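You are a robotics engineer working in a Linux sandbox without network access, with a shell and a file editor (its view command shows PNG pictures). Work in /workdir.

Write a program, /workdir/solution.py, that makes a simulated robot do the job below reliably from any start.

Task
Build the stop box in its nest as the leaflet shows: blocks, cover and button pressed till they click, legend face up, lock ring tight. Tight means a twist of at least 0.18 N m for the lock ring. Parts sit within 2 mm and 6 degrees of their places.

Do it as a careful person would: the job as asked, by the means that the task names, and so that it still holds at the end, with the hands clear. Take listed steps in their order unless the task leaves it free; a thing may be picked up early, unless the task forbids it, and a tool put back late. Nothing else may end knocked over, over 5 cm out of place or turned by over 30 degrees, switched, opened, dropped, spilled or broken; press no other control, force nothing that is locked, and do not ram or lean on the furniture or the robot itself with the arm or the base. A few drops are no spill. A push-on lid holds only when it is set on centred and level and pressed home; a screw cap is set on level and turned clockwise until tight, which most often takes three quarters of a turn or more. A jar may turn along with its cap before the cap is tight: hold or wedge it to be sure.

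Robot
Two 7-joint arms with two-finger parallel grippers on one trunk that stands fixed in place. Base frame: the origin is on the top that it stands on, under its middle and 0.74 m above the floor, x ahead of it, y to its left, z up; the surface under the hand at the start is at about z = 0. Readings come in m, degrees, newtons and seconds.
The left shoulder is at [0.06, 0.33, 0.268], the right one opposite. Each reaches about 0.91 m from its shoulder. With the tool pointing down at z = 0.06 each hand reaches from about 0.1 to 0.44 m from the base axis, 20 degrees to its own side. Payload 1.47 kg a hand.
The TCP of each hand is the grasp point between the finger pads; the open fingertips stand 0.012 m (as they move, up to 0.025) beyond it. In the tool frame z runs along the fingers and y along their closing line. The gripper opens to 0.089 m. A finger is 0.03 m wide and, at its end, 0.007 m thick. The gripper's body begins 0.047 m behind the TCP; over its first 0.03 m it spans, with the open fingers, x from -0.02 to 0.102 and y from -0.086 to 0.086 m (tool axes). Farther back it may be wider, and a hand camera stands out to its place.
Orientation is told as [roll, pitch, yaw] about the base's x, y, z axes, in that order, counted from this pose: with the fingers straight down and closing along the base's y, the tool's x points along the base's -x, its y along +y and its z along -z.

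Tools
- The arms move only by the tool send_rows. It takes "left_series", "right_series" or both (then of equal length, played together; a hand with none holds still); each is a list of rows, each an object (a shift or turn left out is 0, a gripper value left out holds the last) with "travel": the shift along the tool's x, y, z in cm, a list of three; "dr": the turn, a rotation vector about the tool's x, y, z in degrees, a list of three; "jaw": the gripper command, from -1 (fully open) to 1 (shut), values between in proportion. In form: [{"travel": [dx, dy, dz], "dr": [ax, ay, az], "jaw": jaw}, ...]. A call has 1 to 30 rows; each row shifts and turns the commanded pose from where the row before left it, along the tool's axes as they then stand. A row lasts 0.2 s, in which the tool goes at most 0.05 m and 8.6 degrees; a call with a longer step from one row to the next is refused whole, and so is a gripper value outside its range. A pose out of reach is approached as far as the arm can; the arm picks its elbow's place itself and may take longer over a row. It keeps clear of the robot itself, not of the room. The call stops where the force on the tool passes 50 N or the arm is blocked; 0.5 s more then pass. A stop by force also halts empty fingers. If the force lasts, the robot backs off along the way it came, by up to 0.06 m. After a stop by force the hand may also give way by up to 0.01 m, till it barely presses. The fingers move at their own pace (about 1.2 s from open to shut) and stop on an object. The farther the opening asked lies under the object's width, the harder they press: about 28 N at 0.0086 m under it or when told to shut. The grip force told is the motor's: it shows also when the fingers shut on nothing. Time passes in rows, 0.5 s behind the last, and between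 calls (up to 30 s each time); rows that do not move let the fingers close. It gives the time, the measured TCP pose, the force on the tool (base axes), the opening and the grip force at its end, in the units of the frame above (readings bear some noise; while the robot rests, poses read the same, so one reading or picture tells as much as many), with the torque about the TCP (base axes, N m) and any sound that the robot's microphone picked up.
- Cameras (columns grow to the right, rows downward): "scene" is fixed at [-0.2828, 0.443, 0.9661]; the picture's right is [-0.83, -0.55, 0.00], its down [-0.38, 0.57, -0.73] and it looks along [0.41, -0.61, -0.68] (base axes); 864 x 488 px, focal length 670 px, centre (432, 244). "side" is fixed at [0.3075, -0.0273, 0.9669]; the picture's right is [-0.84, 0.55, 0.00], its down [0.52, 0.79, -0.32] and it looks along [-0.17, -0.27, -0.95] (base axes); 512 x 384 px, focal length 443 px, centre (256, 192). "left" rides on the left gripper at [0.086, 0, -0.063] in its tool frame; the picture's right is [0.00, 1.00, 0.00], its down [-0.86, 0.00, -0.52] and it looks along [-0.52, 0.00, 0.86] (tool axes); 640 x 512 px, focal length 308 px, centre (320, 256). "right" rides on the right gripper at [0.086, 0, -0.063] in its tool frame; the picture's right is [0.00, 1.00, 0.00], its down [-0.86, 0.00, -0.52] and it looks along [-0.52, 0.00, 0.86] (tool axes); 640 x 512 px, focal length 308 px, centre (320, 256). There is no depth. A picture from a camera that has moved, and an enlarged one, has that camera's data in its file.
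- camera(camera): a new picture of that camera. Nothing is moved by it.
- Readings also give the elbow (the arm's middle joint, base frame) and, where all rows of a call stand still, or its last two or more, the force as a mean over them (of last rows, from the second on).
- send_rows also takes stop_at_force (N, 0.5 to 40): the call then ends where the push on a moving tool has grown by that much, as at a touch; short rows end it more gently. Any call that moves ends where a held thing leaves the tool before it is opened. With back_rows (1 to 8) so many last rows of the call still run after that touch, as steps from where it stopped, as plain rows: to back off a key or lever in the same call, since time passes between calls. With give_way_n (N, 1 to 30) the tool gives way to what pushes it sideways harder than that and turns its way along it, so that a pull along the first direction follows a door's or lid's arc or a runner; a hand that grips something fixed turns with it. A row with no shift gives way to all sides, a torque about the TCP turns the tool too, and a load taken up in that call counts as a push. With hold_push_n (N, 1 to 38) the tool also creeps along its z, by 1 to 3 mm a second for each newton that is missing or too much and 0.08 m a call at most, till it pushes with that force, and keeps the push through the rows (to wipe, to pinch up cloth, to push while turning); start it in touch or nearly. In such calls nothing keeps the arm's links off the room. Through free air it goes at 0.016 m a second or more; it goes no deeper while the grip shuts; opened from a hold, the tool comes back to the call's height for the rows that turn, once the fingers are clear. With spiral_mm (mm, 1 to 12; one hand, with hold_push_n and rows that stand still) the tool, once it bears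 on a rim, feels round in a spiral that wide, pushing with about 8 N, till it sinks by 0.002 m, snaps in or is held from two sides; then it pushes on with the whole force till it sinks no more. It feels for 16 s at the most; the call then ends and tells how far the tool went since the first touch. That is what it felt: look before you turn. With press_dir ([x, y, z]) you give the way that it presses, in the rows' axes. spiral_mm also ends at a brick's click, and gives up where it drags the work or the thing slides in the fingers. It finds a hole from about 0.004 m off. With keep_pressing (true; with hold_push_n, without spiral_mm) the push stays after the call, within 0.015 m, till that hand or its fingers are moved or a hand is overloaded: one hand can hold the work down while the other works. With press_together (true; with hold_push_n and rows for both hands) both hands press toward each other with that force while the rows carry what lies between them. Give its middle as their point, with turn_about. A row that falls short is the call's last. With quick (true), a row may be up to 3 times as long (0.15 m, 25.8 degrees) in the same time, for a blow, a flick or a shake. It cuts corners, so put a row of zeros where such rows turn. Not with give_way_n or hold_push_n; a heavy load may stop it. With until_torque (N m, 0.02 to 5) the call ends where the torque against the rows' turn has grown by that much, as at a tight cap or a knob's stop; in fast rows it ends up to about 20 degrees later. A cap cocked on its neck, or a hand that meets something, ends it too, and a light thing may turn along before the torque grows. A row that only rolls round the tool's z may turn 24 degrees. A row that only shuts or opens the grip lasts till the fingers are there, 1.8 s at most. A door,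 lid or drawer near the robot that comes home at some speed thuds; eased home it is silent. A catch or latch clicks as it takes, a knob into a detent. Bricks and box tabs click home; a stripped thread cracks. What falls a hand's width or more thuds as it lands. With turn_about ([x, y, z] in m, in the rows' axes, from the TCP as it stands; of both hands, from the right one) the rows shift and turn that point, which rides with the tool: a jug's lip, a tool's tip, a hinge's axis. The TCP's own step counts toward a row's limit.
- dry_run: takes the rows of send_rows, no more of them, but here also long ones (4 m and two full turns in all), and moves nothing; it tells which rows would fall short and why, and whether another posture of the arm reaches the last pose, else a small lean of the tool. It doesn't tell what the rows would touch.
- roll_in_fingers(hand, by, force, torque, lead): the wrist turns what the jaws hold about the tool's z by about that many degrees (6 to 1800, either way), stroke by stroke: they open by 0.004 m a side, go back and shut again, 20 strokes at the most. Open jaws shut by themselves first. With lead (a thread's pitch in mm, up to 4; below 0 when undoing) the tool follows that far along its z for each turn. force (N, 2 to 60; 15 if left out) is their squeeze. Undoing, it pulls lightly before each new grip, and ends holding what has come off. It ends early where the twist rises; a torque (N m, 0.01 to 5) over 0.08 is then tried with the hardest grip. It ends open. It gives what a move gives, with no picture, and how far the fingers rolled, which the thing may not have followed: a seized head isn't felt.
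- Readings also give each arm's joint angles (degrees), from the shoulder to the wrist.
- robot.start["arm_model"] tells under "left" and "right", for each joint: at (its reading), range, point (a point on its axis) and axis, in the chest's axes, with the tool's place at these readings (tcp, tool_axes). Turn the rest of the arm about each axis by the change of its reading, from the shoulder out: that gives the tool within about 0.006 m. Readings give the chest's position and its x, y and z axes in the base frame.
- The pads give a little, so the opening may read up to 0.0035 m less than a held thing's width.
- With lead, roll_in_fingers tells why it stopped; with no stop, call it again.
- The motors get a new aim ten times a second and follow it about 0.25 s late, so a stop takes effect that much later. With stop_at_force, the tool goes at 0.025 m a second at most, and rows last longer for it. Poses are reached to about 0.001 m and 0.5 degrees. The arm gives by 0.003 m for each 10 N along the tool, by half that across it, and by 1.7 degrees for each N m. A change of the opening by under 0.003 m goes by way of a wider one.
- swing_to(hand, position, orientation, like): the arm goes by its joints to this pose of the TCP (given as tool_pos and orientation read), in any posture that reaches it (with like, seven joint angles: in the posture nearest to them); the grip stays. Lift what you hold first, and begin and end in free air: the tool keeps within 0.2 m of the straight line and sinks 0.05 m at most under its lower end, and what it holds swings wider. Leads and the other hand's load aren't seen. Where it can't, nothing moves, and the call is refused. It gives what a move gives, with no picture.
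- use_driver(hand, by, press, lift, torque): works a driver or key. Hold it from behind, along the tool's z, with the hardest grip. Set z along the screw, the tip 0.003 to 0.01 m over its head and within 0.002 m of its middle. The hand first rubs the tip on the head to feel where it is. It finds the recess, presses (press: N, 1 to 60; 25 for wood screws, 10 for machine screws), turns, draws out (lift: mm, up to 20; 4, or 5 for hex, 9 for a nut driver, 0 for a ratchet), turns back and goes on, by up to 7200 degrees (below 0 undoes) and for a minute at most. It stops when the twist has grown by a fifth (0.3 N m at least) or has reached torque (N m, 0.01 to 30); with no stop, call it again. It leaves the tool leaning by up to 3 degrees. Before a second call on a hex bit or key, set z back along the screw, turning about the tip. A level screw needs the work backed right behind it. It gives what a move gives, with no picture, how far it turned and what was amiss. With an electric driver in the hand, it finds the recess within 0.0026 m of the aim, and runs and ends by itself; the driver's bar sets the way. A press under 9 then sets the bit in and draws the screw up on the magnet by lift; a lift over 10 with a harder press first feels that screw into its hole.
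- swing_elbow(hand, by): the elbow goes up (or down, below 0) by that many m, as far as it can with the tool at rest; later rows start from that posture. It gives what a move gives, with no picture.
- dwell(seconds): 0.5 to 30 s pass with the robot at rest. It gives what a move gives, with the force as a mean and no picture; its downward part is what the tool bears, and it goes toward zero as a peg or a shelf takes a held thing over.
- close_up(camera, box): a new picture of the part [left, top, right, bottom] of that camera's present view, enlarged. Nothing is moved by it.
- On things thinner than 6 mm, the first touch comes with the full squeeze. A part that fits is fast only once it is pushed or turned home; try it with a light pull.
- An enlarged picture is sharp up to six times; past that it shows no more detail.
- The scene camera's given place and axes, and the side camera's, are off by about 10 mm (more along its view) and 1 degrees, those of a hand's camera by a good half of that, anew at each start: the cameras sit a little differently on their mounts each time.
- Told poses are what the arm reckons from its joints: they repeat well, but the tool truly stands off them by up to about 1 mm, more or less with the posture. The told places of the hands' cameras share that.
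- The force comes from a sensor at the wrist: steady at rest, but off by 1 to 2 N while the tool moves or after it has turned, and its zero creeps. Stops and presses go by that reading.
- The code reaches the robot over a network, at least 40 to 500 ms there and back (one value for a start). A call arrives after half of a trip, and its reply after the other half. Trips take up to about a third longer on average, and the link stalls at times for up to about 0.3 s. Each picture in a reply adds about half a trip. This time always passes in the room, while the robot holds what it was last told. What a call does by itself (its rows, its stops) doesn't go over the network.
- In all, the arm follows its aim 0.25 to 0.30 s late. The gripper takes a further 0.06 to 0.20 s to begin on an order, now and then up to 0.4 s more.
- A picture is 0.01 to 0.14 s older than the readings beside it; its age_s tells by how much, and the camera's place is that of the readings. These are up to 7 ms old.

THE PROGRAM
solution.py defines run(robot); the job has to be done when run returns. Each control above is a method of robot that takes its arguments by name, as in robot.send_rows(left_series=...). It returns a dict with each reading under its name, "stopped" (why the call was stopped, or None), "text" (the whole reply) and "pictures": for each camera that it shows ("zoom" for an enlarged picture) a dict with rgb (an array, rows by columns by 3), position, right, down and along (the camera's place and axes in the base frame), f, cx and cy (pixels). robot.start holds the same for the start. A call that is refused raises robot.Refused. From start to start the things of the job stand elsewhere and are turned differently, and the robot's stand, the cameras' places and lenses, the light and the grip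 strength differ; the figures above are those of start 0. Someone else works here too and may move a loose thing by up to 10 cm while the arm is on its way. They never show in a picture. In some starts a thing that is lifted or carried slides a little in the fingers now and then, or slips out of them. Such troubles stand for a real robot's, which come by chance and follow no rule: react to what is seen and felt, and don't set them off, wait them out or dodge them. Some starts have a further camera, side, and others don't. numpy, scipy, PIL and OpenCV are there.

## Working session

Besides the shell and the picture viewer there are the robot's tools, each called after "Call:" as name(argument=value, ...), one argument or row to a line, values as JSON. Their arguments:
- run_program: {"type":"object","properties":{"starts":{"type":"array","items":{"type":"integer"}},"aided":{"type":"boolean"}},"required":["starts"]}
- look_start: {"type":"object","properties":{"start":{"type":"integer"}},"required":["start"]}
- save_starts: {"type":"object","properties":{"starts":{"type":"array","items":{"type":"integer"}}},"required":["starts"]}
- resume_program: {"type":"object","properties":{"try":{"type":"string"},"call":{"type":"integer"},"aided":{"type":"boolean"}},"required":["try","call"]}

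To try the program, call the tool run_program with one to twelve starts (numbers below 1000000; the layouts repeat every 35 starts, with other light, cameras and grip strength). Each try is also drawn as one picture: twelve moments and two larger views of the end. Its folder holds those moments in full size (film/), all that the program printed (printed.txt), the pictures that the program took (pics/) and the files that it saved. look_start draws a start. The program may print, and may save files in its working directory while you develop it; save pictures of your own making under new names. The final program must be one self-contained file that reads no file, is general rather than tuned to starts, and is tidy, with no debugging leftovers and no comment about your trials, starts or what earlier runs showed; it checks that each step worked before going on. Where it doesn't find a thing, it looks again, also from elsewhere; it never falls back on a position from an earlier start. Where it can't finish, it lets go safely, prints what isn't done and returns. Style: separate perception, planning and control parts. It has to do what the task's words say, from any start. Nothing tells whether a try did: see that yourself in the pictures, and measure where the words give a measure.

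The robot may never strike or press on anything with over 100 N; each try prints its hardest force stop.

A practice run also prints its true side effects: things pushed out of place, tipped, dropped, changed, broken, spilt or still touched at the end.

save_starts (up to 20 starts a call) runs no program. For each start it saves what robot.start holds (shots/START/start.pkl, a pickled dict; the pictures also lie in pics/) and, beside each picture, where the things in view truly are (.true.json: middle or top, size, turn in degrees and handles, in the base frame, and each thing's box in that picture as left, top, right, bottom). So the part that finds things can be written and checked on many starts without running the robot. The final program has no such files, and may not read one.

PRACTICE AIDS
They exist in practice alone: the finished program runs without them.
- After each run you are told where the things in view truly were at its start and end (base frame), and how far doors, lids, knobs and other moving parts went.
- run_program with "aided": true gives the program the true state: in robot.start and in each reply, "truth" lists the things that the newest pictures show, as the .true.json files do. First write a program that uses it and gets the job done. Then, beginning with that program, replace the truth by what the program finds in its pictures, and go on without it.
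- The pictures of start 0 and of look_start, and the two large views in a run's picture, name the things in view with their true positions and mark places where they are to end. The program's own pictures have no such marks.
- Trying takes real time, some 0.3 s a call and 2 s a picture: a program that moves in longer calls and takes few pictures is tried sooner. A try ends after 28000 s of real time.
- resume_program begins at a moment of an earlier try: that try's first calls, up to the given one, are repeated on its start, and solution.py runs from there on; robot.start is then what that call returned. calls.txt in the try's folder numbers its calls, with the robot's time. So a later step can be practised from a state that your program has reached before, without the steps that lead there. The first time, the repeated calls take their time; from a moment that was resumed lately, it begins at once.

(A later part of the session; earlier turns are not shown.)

View /workdir/tmp/o.png

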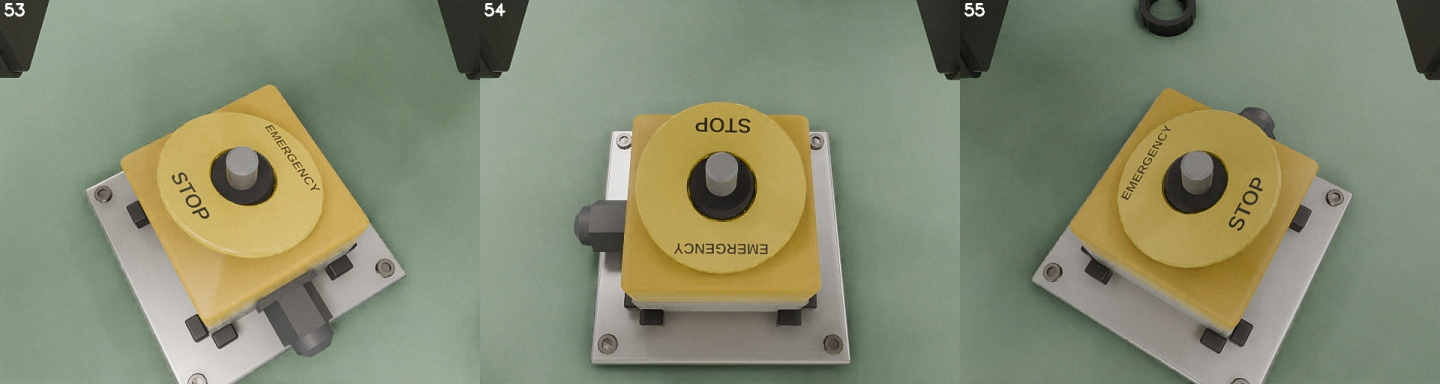

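```bash
cd /workdir; wc -l src/*.py; cat dev/build.sh; cat src/00_head.py src/10_shapes.py src/20_view.py src/25_kinds.py
```

```text
  125 src/00_head.py
  151 src/10_shapes.py
  224 src/20_view.py
  129 src/25_kinds.py
   99 src/30_find.py
   42 src/35_room.py
  126 src/36_measure.py
  183 src/37_locate.py
   67 src/40_chain.py
  247 src/45_plan.py
  138 src/50_arm.py
  263 src/60_hands.py
  230 src/70_job.py
 2024 total
#!/bin/bash
# build.sh [final | tail.py]
cd /workdir
if [ "$1" = final ]; then cat src/[0-9]*.py | grep -v '  #D$' > solution.py; else cat src/[0-9]*.py dev/log.py $1 > solution.py; fi
python3 -m py_compile solution.py
"""Builds the emergency stop box in its nest.

Lengths are in mm and angles in degrees; only the class Arm speaks the robot's units.
A pose is a 4 x 4 matrix, in the base frame unless its name says otherwise.
"""
import heapq
import re
from collections import Counter
from dataclasses import dataclass
from functools import cached_property, partial
from itertools import combinations, product
from operator import itemgetter

import cv2
import numpy as np
from scipy import ndimage
from scipy.optimize import linear_sum_assignment
from scipy.spatial import ConvexHull, cKDTree
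from scipy.spatial.transform import Rotation

SCORE = itemgetter(0)  # of a pair that begins with its score


# ======================================================================================
# Geometry
# ======================================================================================

def shift(x=0.0, y=0.0, z=0.0):
    pose = np.eye(4)
    pose[:3, 3] = x, y, z
    return pose


def turn(x=0.0, y=0.0, z=0.0):
    """The turn given by a rotation vector."""
    pose = np.eye(4)
    pose[:3, :3] = cv2.Rodrigues(np.radians([x, y, z]))[0]
    return pose


def motion(vector):
    """A shift followed by a turn, from six numbers."""
    return shift(*vector[:3]) @ turn(*vector[3:6])


def inverse(pose):
    back = np.eye(4)
    back[:3, :3] = pose[:3, :3].T
    back[:3, 3] = -pose[:3, :3].T @ pose[:3, 3]
    return back


def moved(pose, points):
    return np.asarray(points, float) @ pose[:3, :3].T + pose[:3, 3]


def turn_between(first, second):
    """The rotation vector from one pose to another, in the axes of the first."""
    return Rotation.from_matrix(first[:3, :3].T @ second[:3, :3]).as_rotvec(degrees=True)


def angle_between(first, second):
    return np.linalg.norm(turn_between(first, second))


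def distance(first, second):
    return np.linalg.norm(first[:3, 3] - second[:3, 3])


def apart(first, second):
    """The distance of two points as seen from above."""
    return np.hypot(first[0] - second[0], first[1] - second[1])


def blend(first, second, share):
    between = first @ turn(*turn_between(first, second) * share)
    between[:3, 3] += (second[:3, 3] - first[:3, 3]) * share
    return between


def heading(pose):
    return np.degrees(np.arctan2(pose[1, 0], pose[0, 0]))


def lean(pose):
    """How far a pose's z axis is from straight up."""
    return np.degrees(np.arccos(np.clip(pose[2, 2], -1, 1)))


def wrap(angle, period=360):
    return (angle + period / 2) % period - period / 2


def box(xs, ys, zs, chamfer=0.0):
    """The corners of a box, given by its two limits along each axis."""
    corners = np.array([(x, y, z) for x in xs for y in ys for z in zs], float)
    if not chamfer:
        return corners
    inward = np.sign(corners.mean(0) - corners) * chamfer
    return np.vstack([corners + inward * (1 - axis) for axis in np.eye(3)])


def lathe(*profile, sides=48):
    """The corners of a body round the z axis, from (radius, height) pairs."""
    angles = np.linspace(0, 2 * np.pi, sides, endpoint=False)
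    return np.array([(r * np.cos(a), r * np.sin(a), z) for r, z in profile for a in angles])


def at_height(pose, height):
    return shift(z=height - pose[2, 3]) @ pose


def stood(pose):
    """The nearest pose that stands upright on the table."""
    return shift(*pose[:2, 3]) @ turn(z=heading(pose))


POINT_DOWN = turn(y=180)


def hand_at(x, y, z, side, tilt=0.0):
    """The tool pointing down with its camera toward side; a tilt leans the wrist the camera's way."""
    return shift(x, y, z) @ turn(z=side) @ turn(y=tilt) @ turn(z=180) @ POINT_DOWN


# ======================================================================================
# Shapes of the parts and of the hand
# ======================================================================================

class Solid:
    """A union of convex pieces that tells which of its edges an eye sees.

    Blank pieces hide edges but have none of their own. Marks are further edges, each a closed or
    open line of points with the direction that it faces. A bore is given by its two rims.
    """

    def __init__(self, pieces, blanks=(), marks=(), bore=(), creases=False, spacing=1.5):
        self.pieces = list(pieces) + list(blanks)
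        self.bore = bore
        self.corners = np.vstack(self.pieces)
        self.middle = (self.corners.min(0) + self.corners.max(0)) / 2
        self.radius = np.linalg.norm(self.corners - self.middle, axis=1).max()
        hulls = [ConvexHull(piece) for piece in self.pieces]
        self.planes = [np.unique(hull.equations.round(6), axis=0) for hull in hulls]
        lines = [line for hull in hulls[:len(pieces)] for line in self._hull_edges(hull, creases)]
        for points, facing in marks:
            points = np.asarray(points, float)
            lines += [(a, b, facing, facing, True) for a, b in zip(points, points[1:])]
        samples = []
        for a, b, left, right, sharp in lines:
            length = np.linalg.norm(b - a)
            count = int(round(length / spacing + 0.2))
            samples += [np.r_[a + (b - a) * (i + 0.5) / count, (b - a) / length, left, right, sharp]
                        for i in range(count)]
        self.samples = np.array(samples).reshape(-1, 13)

    @staticmethod
    def _hull_edges(hull, creases):
        for face, neighbours in enumerate(hull.neighbors):
            for other in neighbours[neighbours > face]:
                left, right = hull.equations[[face, other], :3]
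                if left @ right < 0.9999:
                    a, b = hull.points[np.intersect1d(hull.simplices[face], hull.simplices[other])]
                    yield a, b, left, right, creases and left @ right < 0.6

    @cached_property
    def cloud(self):
        """Points that fill the solid."""
        points = [self.corners]
        for piece, planes in zip(self.pieces, self.planes):
            steps = [slice(low + 0.1, high - 0.1, 1j * (2 + (high - low) // 5))
                     for low, high in zip(piece.min(0), piece.max(0))]
            grid = np.mgrid[tuple(steps)].reshape(3, -1).T
            points.append(grid[(grid @ planes[:, :3].T + planes[:, 3]).max(1) < 0])
        return np.vstack(points)

    def crossed(self, points, eye):
        """For each line of sight: whether the solid lies before the point, and whether behind it."""
        before, behind = np.zeros((2, len(points)), bool)
        for planes in self.planes:
            height = points @ planes[:, :3].T + planes[:, 3] + 0.05
            slope = (eye - points) @ planes[:, :3].T + 1e-12
            reach = -height / slope
            enter = np.where(slope < 0, reach, -np.inf).max(1)
            leave = np.where(slope > 0, reach, np.inf).min(1)
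            before |= (enter < leave) & (leave > 0)
            behind |= (enter < leave) & (leave <= 0)
        return before, behind

    def edges(self, eye):
        """Points on the visible edges, their directions, their outward normals, which are outline."""
        points, along, left, right = (self.samples[:, i:i + 3] for i in (0, 3, 6, 9))
        sight = eye - points
        sight /= np.linalg.norm(sight, axis=1, keepdims=True)
        faces = np.stack([(left * sight).sum(1), (right * sight).sum(1)])
        contour = faces.prod(0) < 0
        chosen = np.flatnonzero(contour | (faces.min(0) > 0.15) & (self.samples[:, 12] > 0))
        before, behind = self.crossed(points[chosen], eye)
        chosen, behind = chosen[~before], behind[~before]
        return points[chosen], along[chosen], (left + right)[chosen], contour[chosen] & ~behind


UP = (0, 0, 1)


def circle(radius, height):
    points = lathe((radius, height))
    return np.vstack([points, points[:1]])


def along_x(points):
    return moved(turn(y=90), points)


def rim_marks():
    """The edges of the base's rim: the inner ones, and the outer ones as seen from across the base."""
    marks = []
    for wall in (turn(z=angle) for angle in (0, 90, 180, 270)):
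        for ends in ((-28, -13), (13, 28)):
            marks.append((moved(wall, [(31.15, y, 36) for y in ends]), UP))
            marks.append((moved(wall, [(34.15, y, 36) for y in ends]), moved(wall, (-0.93, 0, -0.37))))
    return marks


def slot_marks():
    """The sides of the slot, on both faces of its wall and across the rim."""
    marks = []
    for y in (-10, 10):
        marks += [([(31, y, 20), (31, y, 35)], (-1, 0, 0)), ([(34, y, 20), (34, y, 35)], (1, 0, 0)),
                  ([(31, y, 36), (34, y, 36)], UP)]
    return marks


# Each part stands on z = 0 of its own frame. The base's frame lies on the table under its middle,
# with x toward the slot; the gland's lies under its groove, with x toward its nose.
BLOCK = Solid([box((-6.05, 6.05), (-17.1, 17.1), (0, 40.4), 1.1)], blanks=[box((-2.5, 2.5), (-4, 4), (39, 44))])
GLAND = Solid([box((-4.7, -1.7), (-13.1, 13.1), (0, 20.7)), box((1.7, 4.7), (-13.1, 13.1), (0, 20.7)),
               along_x(lathe((11.65, 4.7), (11.65, 21), sides=6) @ turn(z=30)[:3, :3]) + (0, 0, 10.1),
               along_x(lathe((8.7, 21), (8.7, 26), (3.7, 29.2), sides=32)) + (0, 0, 10.1)],
              blanks=[box((-1.8, 1.8), (-9.7, 9.7), (0, 20.7))], creases=True)
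COVER = Solid([box((-34.15, 34.15), (-34.15, 34.15), (5.2, 33.4), 1.5),
               lathe((11.1, 33.4), (11.1, 45.6), (10.1, 47), sides=32)],
              blanks=[lathe((5, 47), (5, 61), sides=12)])
LEGEND = Solid([lathe((28.7, 0), (29.25, 0.55), (29.25, 2.35), (28.7, 2.9), sides=72)],
               bore=(circle(11.3, 0), circle(11.3, 2.9)))
RING = Solid([lathe((16.1, 0), (16.1, 10))], marks=[(circle(12.4, 10), UP), (circle(12.4, 0), (0, 0, -1))],
             bore=(circle(10, 0), circle(10, 10)), creases=True)
BUTTON = Solid([lathe((20.2, 12.5), (20.2, 21.5), (15, 26.5), (8, 27.7), (2, 28), sides=64),
                lathe((10.4, 0), (10.4, 12.5), sides=32)])
WALLS = [moved(turn(z=angle), box((31, 34.5), (-34.5, 34.5), (6, 36))) for angle in (0, 90, 180, 270)]
NEST = Solid([box((-55.35, 55.35), (-55.35, 55.35), (0, 6))],
             blanks=[*WALLS, box((-40, 40), (-40, 40), (6, 16))], spacing=3)
STAND = Solid([], blanks=[box((-28, 28), (-28, 28), (0, 7)), lathe((16, 7), (16, 16), sides=12),
                          lathe((11, 16), (11, 22), sides=12)])
RIM = Solid([], blanks=[box((-30, 30), (-30, 30), (6, 7))], marks=rim_marks(), spacing=2)
SLOT = Solid([], blanks=[box((-30, 30), (-30, 30), (6, 7))], marks=slot_marks(), spacing=1)
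TRUNK = Solid([], blanks=[lathe((50, 0), (50, 62), sides=24), box((-60, 78), (-26, 26), (100, 127)),
                          lathe((20, 0), (20, 600), sides=12)])

FULL_GAP = 88.7
CAMERA_MOUNT = shift(86, 0, -63) @ turn(y=-31.16) @ turn(z=90)


def fingertip(gap):
    """How far the fingertips stand beyond the TCP: they swing on links of 55 mm."""
    return np.sqrt(55 ** 2 - (35.47 - (FULL_GAP - gap) / 2) ** 2) - 31.04


def fingers(gap):
    """The two fingers in the tool's frame."""
    tip, inner = fingertip(gap), gap / 2
    one = [box((-14.5, 14.5), (inner, inner + 6), (tip - 37, tip)),
           box((-16, 16), (inner + 5, inner + 12), (tip - 45, tip - 16)),
           box((-18, 18), (inner + 3, inner + 24), (tip - 80, tip - 38))]
    return Solid([], blanks=one + [piece * (1, -1, 1) for piece in one])

# ======================================================================================
# Perception: pictures, and fitting shapes to their edges
# ======================================================================================

BRIGHTNESS = np.full((1, 3), 0.577, np.float32)
HUE = np.array([(1, -1, 0), (0.5, 0.5, -1), (0.12, 0.12, 0.12)], np.float32)


TABLE, RED, GREEN, YELLOW, GREY, WHITE, SHADE, OTHER, HIDDEN, DARK = range(10)


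def tints(picture):
    """How bright each pixel is, how pale (against green) and how warm, as logarithms."""
    red, green, blue = np.moveaxis(np.log(picture + 8), -1, 0)
    return green, red + blue - 2 * green, red - blue


def commonest(first, second):
    counts, firsts, seconds = np.histogram2d(first, second, 120, ((-0.8, 0.4), (-0.6, 0.6)))
    row, column = np.unravel_index(ndimage.gaussian_filter(counts, 2).argmax(), counts.shape)
    return firsts[row:row + 2].mean(), seconds[column:column + 2].mean()


class Camera:
    """What has been learnt of a hand's camera: how it sits on the hand, and how it shows colours."""

    def __init__(self):
        self.mount = CAMERA_MOUNT
        self.calibrated = False
        self.table_tint = self.contrast = None

    def learn_colours(self, views):
        """Notes the tint of the green table, and how far that is from the tint of white things."""
        bright, pale, warm = tints(np.vstack([view.smooth[::2, ::2].reshape(-1, 3) for view in views]))
        brightest = bright + pale / 2 > np.percentile(bright + pale / 2, 93)
        white = commonest(pale[brightest], warm[brightest])
        greenish = (pale < white[0] - 0.09) & (np.abs(warm - white[1]) < 0.15)
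        self.table_tint = commonest(pale[greenish], warm[greenish])
        self.contrast = np.clip(white[0] - self.table_tint[0], 0.12, 0.3)

    def colour_classes(self, picture, shadow_width):
        """Names each pixel's colour, relative to the table around it: that undoes wide shadows."""
        bright, pale, warm = tints(picture)
        pale, warm = (pale - self.table_tint[0]) / self.contrast, (warm - self.table_tint[1]) / self.contrast
        likely = (np.abs(pale + 0.45) < 0.95) & (np.abs(warm) < 0.55)
        bright = bright - (np.median(bright[likely]) if likely.any() else bright.mean())
        weight = ndimage.uniform_filter(likely + 0.005, shadow_width)
        bright, pale, warm = (layer - ndimage.uniform_filter(layer * likely, shadow_width) / weight
                              for layer in (bright, pale, warm))
        grey = (np.abs(pale - 1.4) < 0.85) & (np.abs(warm - 0.3) < 1)
        table = (np.abs(pale) < 0.9) & (np.abs(warm) < 0.7)
        tests = {RED: (pale > 1.6) & (warm > 1.6), GREEN: (pale < -0.8) & (np.abs(warm) < -0.6 * pale),
                 YELLOW: (pale < 1.2) & (warm > np.clip(1.15 - 2 * bright, 0.8, 2.2)),
                 WHITE: grey & (bright > 0.2), DARK: grey & (bright < -0.15) & (warm < 0.33), GREY: grey,
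                 SHADE: table & (bright < -0.27), TABLE: table}
        return np.select(list(tests.values()), list(tests), OTHER).astype(np.uint8)


class View:
    """A picture from a hand's camera, with the pose of the tool and the gap of the fingers."""

    def __init__(self, picture, tool, gap, camera):
        self.rgb = np.asarray(picture["rgb"])
        self.smooth = cv2.GaussianBlur(self.rgb.astype(np.float32), (0, 0), 1.0)
        self.size = np.array(self.rgb.shape[1::-1])
        self.focal = picture["f"]
        self.centre = np.array([picture["cx"], picture["cy"]]) - 0.5
        self.tool, self.gap, self.camera = tool, gap, camera
        self.fingers = fingers(gap)

    @property
    def pose(self):
        return self.tool @ self.camera.mount

    def pixels(self, in_camera):
        return self.centre + self.focal * in_camera[..., :2] / np.maximum(in_camera[..., 2:], 1.0)

    def project(self, points):
        return self.pixels(moved(inverse(self.pose), points))

    def on_level(self, pixels, height):
        """Where the lines of sight through pixels meet a level plane."""
        flat = (np.asarray(pixels, float) - self.centre) / self.focal
        rays = np.concatenate([flat, np.ones_like(flat[..., :1])], -1) @ self.pose[:3, :3].T
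        return self.pose[:3, 3] + rays * (height - self.pose[2, 3]) / np.minimum(rays[..., 2:], -1e-6)

    def scale(self, point):
        """Pixels to a millimetre at a point."""
        return self.focal / max(moved(inverse(self.pose), point)[2], 1.0)

    def inside(self, pixels, margin=3):
        return ((pixels >= margin) & (pixels < self.size - margin)).all(-1)

    @cached_property
    def colours(self):
        colours = self.camera.colour_classes(self.smooth, int(60 * self.focal / self.pose[2, 3]))
        colours[grown(self.silhouette(self.fingers, self.tool), 12)] = HIDDEN
        return colours

    def silhouette(self, solid, pose, corner=(0, 0), size=None, zoom=1.0):
        """The pixels that a solid covers, in the whole picture or in a window of it."""
        place = inverse(self.pose) @ pose

        def filled(*pieces):
            mask = np.zeros((self.size if size is None else size)[::-1], np.uint8)
            for piece in pieces:
                pixels = np.round((self.pixels(moved(place, piece)) * zoom - corner) * 16).astype(np.int32)
                cv2.fillConvexPoly(mask, cv2.convexHull(pixels), 1, cv2.LINE_8, 4)
            return mask > 0

        mask = filled(*solid.pieces)
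        return mask & ~(filled(solid.bore[0]) & filled(solid.bore[1])) if solid.bore else mask

    def edges(self, solid, pose, screens=()):
        """The edges of a solid that this view shows; screens are (solid, pose) pairs that hide."""
        eye = self.pose[:3, 3]
        points, along, outward, outline = solid.edges(moved(inverse(pose), eye))
        world = moved(pose, points)
        pixels = self.project(world)
        seen = self.inside(pixels)
        for screen, place in [(self.fingers, self.tool), *screens]:
            back = inverse(place)
            seen &= ~screen.crossed(moved(back, world), moved(back, eye))[0]
        step = self.project(moved(pose, points + 0.1 * along)) - pixels
        normals = step[:, ::-1] * (1, -1) / (np.linalg.norm(step, axis=1, keepdims=True) + 1e-9)
        away = self.project(moved(pose, points + 0.1 * outward)) - pixels
        normals *= np.where((normals * away).sum(1) < 0, -1, 1)[:, None]
        return Edges(points[seen], pixels[seen], normals[seen], outline[seen], seen.mean() if len(seen) else 0)


@dataclass
class Edges:
    points: np.ndarray
    pixels: np.ndarray
    normals: np.ndarray
    outline: np.ndarray
    share_seen: float


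def grown(mask, pixels):
    return cv2.distanceTransform((~mask).view(np.uint8), cv2.DIST_L2, 3) <= pixels


def closed(mask, pixels):
    return ~grown(~grown(mask, pixels), pixels)


def sample(image, pixels):
    flat = pixels.reshape(len(pixels), -1, 2).astype(np.float32)
    values = cv2.remap(image, flat[..., 0], flat[..., 1], cv2.INTER_LINEAR, borderMode=cv2.BORDER_REPLICATE)
    return values.reshape(pixels.shape[:-1] + image.shape[2:])


def edge_strengths(view, edges, offsets, channels):
    """The change of colour across each edge, at these offsets along its normal."""
    steps = np.r_[offsets[0] - 1, offsets[0] - 0.5, offsets, offsets[-1] + 0.5, offsets[-1] + 1]
    across = edges.normals[:, None, None] * steps[:, None, None]
    beside = edges.normals[:, None, None, ::-1] * (1, -1) * np.array([-2.0, 0, 2])[:, None]
    profile = sample(view.smooth, edges.pixels[:, None, None] + across + beside).mean(2) @ channels.T
    return np.linalg.norm(profile[:, 4:] - profile[:, :-4], axis=2)


def find_edges(view, edges, reach, channels):
    """The offset of the clearest edge within reach pixels of each expected one, and whether there is one."""
    offsets = np.arange(-np.ceil(reach) - 1, np.ceil(reach) + 1.1, 0.5)
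    strength = edge_strengths(view, edges, offsets, channels)
    peak = (strength[:, 1:-1] >= strength[:, :-2]) & (strength[:, 1:-1] >= strength[:, 2:])
    best = (peak * strength[:, 1:-1] * np.exp(-(offsets[1:-1] / (reach + 1)) ** 2)).argmax(1)
    rows = np.arange(len(best))
    before, top, after = (strength[rows, best + i] for i in range(3))
    fraction = np.clip(0.5 * (before - after) / (before - 2 * top + after - 1e-9), -0.5, 0.5)
    return offsets[best + 1] + 0.5 * fraction, peak[rows, best] & (top > 4)


@dataclass
class Sight:
    """A solid in a view; place gives its pose in the camera's frame from the unknowns of a fit."""
    view: View
    solid: Solid
    place: object
    channels: np.ndarray
    screens: tuple = ()
    slack: float = 0.12


def fit_edges(sights, spread, reaches, start=None):
    """Finds the unknowns that lay the solids' edges on those of the pictures.

    spread is how far each unknown is expected from zero, reaches how far (mm) edges are sought in each
    round. Returns the unknowns and, for each sight, the share of its edges that were met.
    """
    spread = np.asarray(spread, float)
    unknowns = np.zeros(len(spread)) if start is None else np.array(start, float)

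    def measure(sight, reach):
        pose = sight.view.pose @ sight.place(unknowns)
        edges = sight.view.edges(sight.solid, pose, sight.screens)
        if len(edges.points) < 8:
            return None
        scale = sight.view.scale(moved(pose, sight.solid.middle))
        offsets, found = find_edges(sight.view, edges, reach * scale, sight.channels)
        return sight, edges, offsets, found, scale

    for reach in reaches:
        slopes, misses = [np.zeros((0, len(spread)))], [np.zeros(0)]
        for sight, edges, offsets, found, scale in filter(None, (measure(sight, reach) for sight in sights)):
            tolerance = max(reach * scale / 3, sight.slack * scale, 0.5)
            nudged = [sight.view.pixels(moved(sight.place(unknowns + nudge), edges.points)) - edges.pixels
                      for nudge in 0.01 * np.eye(len(spread))]
            slopes.append((nudged * edges.normals).sum(2).T[found] / 0.01 / tolerance)
            misses.append(offsets[found] / tolerance)
        slopes, misses, step = np.vstack(slopes), np.concatenate(misses), np.zeros(len(spread))
        for _ in range(15):
            weighted = slopes.T * 0.25 / (1 + (misses - slopes @ step) ** 2)
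            step = np.linalg.solve(weighted @ slopes + np.diag(spread ** -2.0),
                                   weighted @ misses - unknowns / spread ** 2)
        unknowns = unknowns + step
    shares = []
    for sight in sights:
        target = measure(sight, 0.6)
        shares.append(np.mean(target[3] & (np.abs(target[2]) < 0.35 * target[4] + 0.5)) if target else 0.0)
    return unknowns, shares


# ======================================================================================
# The things of the job
# ======================================================================================

@dataclass
class Grip:
    """How a part is held to fit it: where the fingertips go and to which side the camera stands, in its frame."""
    tips: tuple
    side: float
    width: float

    @property
    def tool(self):
        return hand_at(*self.tips, self.side) @ shift(z=-fingertip(self.width))


@dataclass
class Faces:
    """Two opposite faces by which a part can be moved. Their frame lies midway, with y from one to the other."""
    frame: np.ndarray
    width: float
    size: tuple

    @cached_property
    def points(self):
        x, z = np.mgrid[-0.45:0.45:7j, -0.45:0.45:7j].reshape(2, -1)
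        return moved(self.frame, np.c_[x * self.size[0], 0 * x, z * self.size[1]])


def diameters(height, width, size):
    return [Faces(shift(z=height) @ turn(z=angle), width, size) for angle in range(0, 180, 15)]


@dataclass(eq=False)
class Kind:
    """A kind of thing: how it looks and how it is held."""
    name: str
    solid: Solid
    colours: tuple = ()  # the main one first
    channels: np.ndarray = None
    period: int = 0  # the least turn about its z axis that leaves its shape the same; 0 for a round one
    grips: tuple = ()
    faces: tuple = ()
    flip: np.ndarray = None  # a half turn that leaves its outline about the same
    rolls: tuple = (np.eye(4),)  # other turns that hardly change its outline
    marks: tuple = ()  # points that look dark and tell its sides apart, the ways they face, and the marks' width
    lettered: bool = False
    thin: bool = False
    steady: float = 6  # the lean from which it safely settles upright
    supports: tuple = (0,)  # the heights at which it may be laid out

    def period_at(self, pose):
        """The least turn on the table that leaves it the same as it lies."""
        return self.period if abs(pose[2, 2]) > 0.999 else 360

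    def alike(self, pose):
        """The poses in which it fills the same space."""
        return [pose @ turn(z=angle) for angle in range(0, 360, self.period or 15)]

    def turn_between(self, first, second):
        """The angle between two poses, leaving out turns that do not change its outline."""
        return min(angle_between(first, pose) for side in (second, second @ self.flip) for pose in self.alike(side))


@dataclass(eq=False)
class Thing:
    kind: Kind
    pose: np.ndarray
    exact: bool = False  # whether the pose was measured from several sides

    @property
    def middle(self):
        return moved(self.pose, self.kind.solid.middle)

    @property
    def cloud(self):
        return moved(self.pose, self.kind.solid.cloud)


def flip_at(height):
    return shift(z=2 * height) @ turn(x=180)


def spots(xs, ys, z, facing=UP):
    points = np.array([(x, y, z) for x in xs for y in ys], float)
    return points, np.tile(facing, (len(points), 1))


def round_spots(radius, height):
    points = lathe((radius, height), sides=16)
    return points, points * (1, 1, 0) / radius + (0, 0, 0.3)


def marks(width, *groups):
    return *(np.vstack(column) for column in zip(*groups)), width


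BLOCK_TRAITS = dict(
    grips=[Grip((7, 0, 31), 0, 34)],
    faces=[Faces(shift(z=20), 34, (12, 40)), Faces(shift(z=20) @ turn(z=90), 12, (34, 40))],
    flip=flip_at(20.2),
    marks=marks(0, spots((-1, 1), (-2, 2), 44), *(spots([2.5 * way], (-2, 0, 2), 42, (way, 0, 0)) for way in (1, -1)),
                *(spots((-1.2, 0, 1.2), [4 * way], 42, (0, way, 0)) for way in (1, -1))))
KINDS = {kind.name: kind for kind in (
    Kind("nest", NEST, (WHITE, GREY, DARK), HUE, 90),
    Kind("stand", STAND),
    Kind("rim", RIM, channels=BRIGHTNESS),
    Kind("red block", BLOCK, (RED,), HUE, 180, **BLOCK_TRAITS),
    Kind("green block", BLOCK, (GREEN,), HUE, 180, **BLOCK_TRAITS),
    Kind("gland", GLAND, (DARK, GREY, SHADE), BRIGHTNESS, 360,
         grips=[Grip((21.5, 0, 3.5), side, 23.1) for side in (180, 0)],
         faces=[Faces(shift(z=10.3), 26, (9, 20)), Faces(shift(8, 0, 10.3) @ turn(x=90), 20.5, (25, 11)),
                Faces(shift(12.2, 0, 10.1) @ turn(z=90), 33.8, (7, 7))],
         rolls=[shift(z=10.25) @ turn(x=angle) @ shift(z=-10.25) for angle in range(0, 180, 15)],
         flip=flip_at(10.25), marks=marks(1.5, spots((-1.9, 1.9), range(-8, 9, 2), 0, (0, 0, -1)))),
    Kind("cover", COVER, (YELLOW,), HUE, 90,
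         grips=[Grip((0, 0, 14), 0, 68)], faces=[Faces(shift(z=20) @ turn(z=angle), 68, (40, 26)) for angle in (0, 90)],
         flip=flip_at(19.3), marks=marks(0, round_spots(11.1, 41))),
    Kind("legend", LEGEND, (YELLOW,), HUE, 0,
         grips=[Grip((0, 0, -1.5), 0, 58)], faces=diameters(1.5, 58, (6, 3)), flip=flip_at(1.45), supports=(16, 0),
         lettered=True, thin=True, steady=78,
         marks=marks(1.5, spots(range(-15, 16, 2), (20.5, 22), 2.9), spots(range(-9, 10, 2), (-21.5, -18.5), 2.9))),
    Kind("ring", RING, (DARK, GREY, SHADE), BRIGHTNESS, 0,
         grips=[Grip((0, 0, 3), 0, 32.8)], faces=diameters(5, 32.8, (5, 10)), flip=flip_at(5)),
    Kind("button", BUTTON, (RED,), HUE, 0,
         grips=[Grip((0, 0, 10), 0, 39.6)], faces=diameters(17, 39.6, (5, 9)),
         flip=flip_at(17.5), marks=marks(11, spots((-2, 2), (-2, 2), 0, (0, 0, -1)))))}
```

```bash
cd /workdir; cat src/30_find.py src/35_room.py src/36_measure.py
```

```text
# ======================================================================================
# Perception: finding things by their colour and outline
# ======================================================================================

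LEAST_MATCH = 0.52


def overlap(view, kind, pose):
    """How well a thing's silhouette agrees with the patch of its colour, from 0 to 1; None if hidden."""
    middle = moved(pose, kind.solid.middle)
    scale, pixel = view.scale(middle), view.project(middle)
    if not view.inside(pixel):
        return None
    half = int(1.5 * scale * kind.solid.radius) + 5
    corner = pixel.astype(int) - half
    colours = cv2.warpAffine(view.colours, np.c_[np.eye(2), -corner], (2 * half, 2 * half),
                             flags=cv2.INTER_NEAREST, borderValue=HIDDEN)
    shape = view.silhouette(kind.solid, pose, corner, colours.shape)
    seen, own = shape & (colours != HIDDEN), np.any([colours == colour for colour in kind.colours], axis=0)
    if seen.sum() < 0.7 * shape.sum():
        return None
    return (own & seen).sum() / (seen | own & grown(shape, 2 + 0.25 * half)).sum()


def match(views, kind, pose):
    """The mean overlap in the views that show the place. Of several views two must; one may disagree."""
    overlaps = sorted(share for share in (overlap(view, kind, pose) for view in views) if share is not None)
    overlaps = overlaps[len(overlaps) > 2:]
    return sum(overlaps) / max(len(overlaps), min(len(views), 2))


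def patches(view, kind):
    """The middles of the patches of a kind's colour that have a fitting size and lie on the table."""
    count, patch, boxes, middles = cv2.connectedComponentsWithStats(np.isin(view.colours, kind.colours).view(np.uint8))
    for index in np.flatnonzero(boxes[1:, 4] > 25) + 1:
        across = 2 * kind.solid.radius * view.scale(view.on_level(middles[index], 10))
        if 0.3 < boxes[index, 2:4].max() / across < 1.5:
            left, top, width, height = boxes[index, :4]
            window = np.s_[max(top - 8, 0):top + height + 8, max(left - 8, 0):left + width + 8]
            own = patch[window] == index
            if np.mean(np.isin(view.colours[window][grown(own, 7) & ~grown(own, 3)], (TABLE, SHADE))) > 0.3:
                yield middles[index]


def settle(views, kind, pose):
    """Turns and shifts a thing on the table to where it matches the views best."""
    def altered(x, y, angle):
        middle = moved(pose, kind.solid.middle)
        return shift(*middle + (x, y, 0)) @ turn(z=angle) @ shift(*-middle) @ pose

    period = kind.period_at(pose)
    best, pose = max(((match(views, kind, altered(0, 0, angle)), altered(0, 0, angle))
                      for angle in np.arange(0, period or 1, 15)), key=SCORE)
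    for step in (4, 2, 1):
        steps = step * np.diag([1, 1, 3])[:3 if period else 2]
        for _ in range(6):
            score, nearby = max(((match(views, kind, altered(*move)), altered(*move)) for move in (*steps, *-steps)),
                                key=SCORE)
            if score <= best:
                break
            best, pose = score, nearby
    return best, pose


def candidates(views, kind):
    """Each place where a thing of this kind may lie, with its match."""
    for support in kind.supports:
        tried, rest = [], shift(z=support)
        middle = moved(rest, kind.solid.middle)
        for view in views:
            for pixel in patches(view, kind):
                place = view.on_level(pixel, middle[2])
                pose = shift(*place - middle) @ rest
                if all(np.linalg.norm(place - other) > 12 for other in tried) and match(views, kind, pose) > 0.15:
                    tried.append(place)
                    score, pose = settle(views, kind, pose)
                    if score > LEAST_MATCH:
                        yield score, Thing(kind, pose)


def find_things(views, wanted, known=()):
    """The best matches for a list of kinds, each at a place of its own, away from the known things."""
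    def together(first, second):
        return apart(first.middle, second.middle) < 22

    places = []
    for score, thing in sorted((pair for kind in dict.fromkeys(wanted) for pair in candidates(views, kind)),
                               key=SCORE, reverse=True):
        if not any(together(thing, other) for other in known):
            place = next((place for place in places if any(together(thing, other) for _, other in place.values())), {})
            if not place:
                places.append(place)
            thing.score = score  #D
            place.setdefault(thing.kind, (score, thing))
    scores = np.array([[place.get(kind, [0])[0] for place in places] for kind in wanted])
    return [places[column][wanted[row]][1] for row, column in zip(*linear_sum_assignment(-scores ** 2))
            if scores[row, column]]


class Room:
    """What stands on the table besides the job's things: the space that no picture has shown to be empty."""
    CELL, LEVEL, TALLEST = 8, 12, 300

    def __init__(self, views, things):
        self.cells = np.moveaxis(np.mgrid[-160:800:self.CELL, -880:600:self.CELL], 0, -1).astype(float)
        self.heights = np.full(self.cells.shape[:2], self.TALLEST)
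        for view in views:
            self.carve(view, self.clear_pixels(view, things))
        lowest = ndimage.minimum_filter(self.heights, 3)
        layers = [np.insert(self.cells[(lowest <= level) & (level <= self.heights)], 2, level, axis=1)
                  for level in range(self.LEVEL, self.TALLEST + 1, self.LEVEL)]
        self.cloud = np.vstack([TRUNK.cloud, *layers])

    def height_at(self, point):
        cell = np.round((point[:2] - self.cells[0, 0]) / self.CELL).astype(int)
        return self.heights[tuple(np.clip(cell, 0, np.subtract(self.heights.shape, 1)))]

    def forget(self, thing):
        """Clears the bump that a part left in the map while it was not known."""
        if self.height_at(thing.middle) > 0:
            reach = thing.kind.solid.radius + 15
            self.cloud = self.cloud[np.linalg.norm((self.cloud - thing.middle) * (1, 1, 0.4), axis=1) > reach]

    @staticmethod
    def clear_pixels(view, things):
        """Where a view shows the table with its white tape, or a known thing with its shadow."""
        scale = view.focal / view.pose[2, 3]
        clear = ~closed(view.colours != TABLE, 4)
        for thing in things:
            clear |= grown(view.silhouette(thing.kind.solid, thing.pose), 8 * scale)
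        clear |= closed(clear, 18 * scale) & np.isin(view.colours, (WHITE, GREY, DARK))
        return closed(clear, 6 * scale) & (view.colours != HIDDEN)

    def carve(self, view, clear):
        for level in range(0, self.TALLEST, self.LEVEL):
            pixels = view.project(np.insert(self.cells, 2, level, axis=2)).round().astype(int)
            empty = view.inside(pixels) & (self.heights > level)
            empty[empty] = clear[pixels[empty][:, 1], pixels[empty][:, 0]]
            self.heights[empty] = level


# ======================================================================================
# Perception: exact poses from close views
# ======================================================================================

def calibrate(camera, nest, near, far):
    """Finds how the camera sits on the hand, from views of the nest with the hand turned both ways.

    Returns the pose of the nest, with x toward the slot of the base, and the share of edges met.
    """
    def mount(values):
        return CAMERA_MOUNT @ motion(values[:6])

    def plate(values):
        return nest @ shift(*values[6:8]) @ turn(z=values[8])

    def base(values):
        return plate(values) @ shift(*values[9:11]) @ turn(z=values[11])

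    def sights(views, solid, place, channels, **options):
        return [Sight(view, solid, lambda values, tool=view.tool: inverse(tool @ mount(values)) @ place(values),
                      channels, **options) for view in views]

    spread, values = (5, 5, 8, 0.5, 0.5, 0.5, 15, 15, 5, 0.5, 0.5, 0.5), None
    outlines = sights(near, NEST, plate, HUE) + sights(far, NEST, plate, HUE, slack=2.0)
    for reach in (15, 12, 10, 8, 6, 4, 3, 2, 1.2, 1, 0.7, 0.5, 0.5):
        rims = sights(near, RIM, base, BRIGHTNESS) if reach < 1.5 else []
        values, shares = fit_edges(outlines + rims, spread, [reach], values)
        camera.mount = mount(values)

    def slot_edges(pose):
        seen = [(view, view.edges(SLOT, pose)) for view in near]
        return sum(np.minimum(edge_strengths(view, edges, np.arange(-2, 2.1, 0.5), BRIGHTNESS).max(1), 15).sum()
                   for view, edges in seen if len(edges.points))

    side = max((turn(z=angle) for angle in (0, 90, 180, 270)), key=lambda side: slot_edges(base(values) @ side))
    camera.debug = values, sorted(slot_edges(base(values) @ turn(z=a)) for a in (0, 90, 180, 270))  #D
    return plate(values) @ side, np.mean(shares[:len(near)])


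FIXED = 0.01


def table_spread(kind, pose):
    """How far a fit may move a thing that lies on the table."""
    return 2, 2, FIXED, FIXED, FIXED, 6 if kind.period_at(pose) else FIXED


def fit_pose(view, kind, pose, spread, reaches, frame=None, screens=()):
    """Moves a thing till its edges fit a view; returns the share of them that were met, and its pose.

    spread is how far it is expected to shift along the axes of a frame and to turn about them.
    """
    frame = shift(*moved(pose, kind.solid.middle)) if frame is None else frame
    back, rest = inverse(view.pose) @ frame, inverse(frame) @ pose
    sight = Sight(view, kind.solid, lambda values: back @ motion(values) @ rest, kind.channels, screens)
    values, shares = fit_edges([sight], spread, reaches)
    note("fit", kind.name, values, round(shares[0], 2))  #D
    return shares[0], frame @ motion(values) @ rest


def snap_to_edges(view, kind, pose):
    """Shifts and turns a thing on the table to where its edges meet the strongest ones of the picture."""
    middle = moved(pose, kind.solid.middle)
    shifts, step = np.mgrid[-9:10, -9:10, :1].reshape(3, -1).T, 0.7 * view.scale(middle)
    options = []
    for angle in range(0, kind.period_at(pose) or 1, 5):
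        turned = shift(*middle) @ turn(z=angle) @ shift(*-middle) @ pose
        edges = view.edges(kind.solid, turned)
        if len(edges.points):
            pixels = view.project(moved(turned, edges.points) + shifts[:, None])
            change = sample(view.smooth, pixels + step * edges.normals) - sample(view.smooth, pixels - step * edges.normals)
            scores = np.sqrt(np.minimum(np.linalg.norm(change @ kind.channels.T, axis=2), 50)).mean(1)
            options.append((scores.max(), shift(*shifts[scores.argmax()]) @ turned))
    return max(options, key=SCORE, default=(0, pose))[1]


def measure_on_table(view, thing):
    """The exact pose of a thing that lies about where it was last seen, or None if it does not."""
    kind = thing.kind
    score, pose = settle([view], kind, thing.pose)
    note("settle", kind.name, round(score, 2), pose[:2, 3] - thing.pose[:2, 3])  #D
    if score < LEAST_MATCH:
        return None
    share, pose = fit_pose(view, kind, snap_to_edges(view, kind, pose), table_spread(kind, pose), (1.5, 1, 0.7, 0.5))
    return pose if share > 0.4 else None


def measure_in_hand(view, kind, held):
    """The pose of a held part in the tool's frame; it may have slid and swung between the pads."""
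    pads = view.tool @ shift(z=fingertip(view.gap) - 6)
    share, pose = 0, None
    for across, along, swing, reaches in ((0.1, 1, 0.25, (1.5,)), (0.2, 4, 1, (5, 3, 2)), (6, 8, 10, (8, 6, 4, 3, 2))):
        if share < 0.85:
            spread = across, 0.3, along, 0.25, swing, 0.25
            fit = fit_pose(view, kind, view.tool @ held, spread, (*reaches, 1.2, 0.7, 0.4), pads)
            share, pose = fit if fit[0] > share + 0.1 else (share, pose)
    return inverse(view.tool) @ pose if share > 0.35 else None


def measure_box(view, landmark, screens):
    """The pose of the box, which has a little play in its nest, from the edges of its rim or its cover."""
    spread = (0.8, 0.8, FIXED, FIXED, FIXED, 0.6)
    share, pose = fit_pose(view, landmark.kind, landmark.pose, spread, (1.2, 0.7, 0.4), screens=screens)
    return pose if share > 0.35 else landmark.pose


def screens(things, but):
    """The solids that may hide a thing."""
    return [(thing.kind.solid, thing.pose) for thing in things
            if thing.kind is not but.kind or distance(thing.pose, but.pose) > 8]


def is_at(thing, pose):
    """Whether a part is at a place, as nearly as pictures tell."""
    offset, period = inverse(pose) @ thing.pose, 360 if thing.kind.lettered else thing.kind.period
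    return np.hypot(*offset[:2, 3]) < 2.5 and abs(offset[2, 3]) < 5 and lean(offset) < 6 \
        and not (period and abs(wrap(heading(offset), period)) > 6)


def sits_there(view, thing, screens):
    """Whether a view shows a part at its place."""
    spread = (1.5, 1.5, 2, FIXED, FIXED, 2 if thing.kind.period else FIXED)
    share, pose = fit_pose(view, thing.kind, thing.pose, spread, (2, 1.2, 0.7, 0.4), screens=screens)
    return share > 0.45 and is_at(Thing(thing.kind, pose), thing.pose)
```

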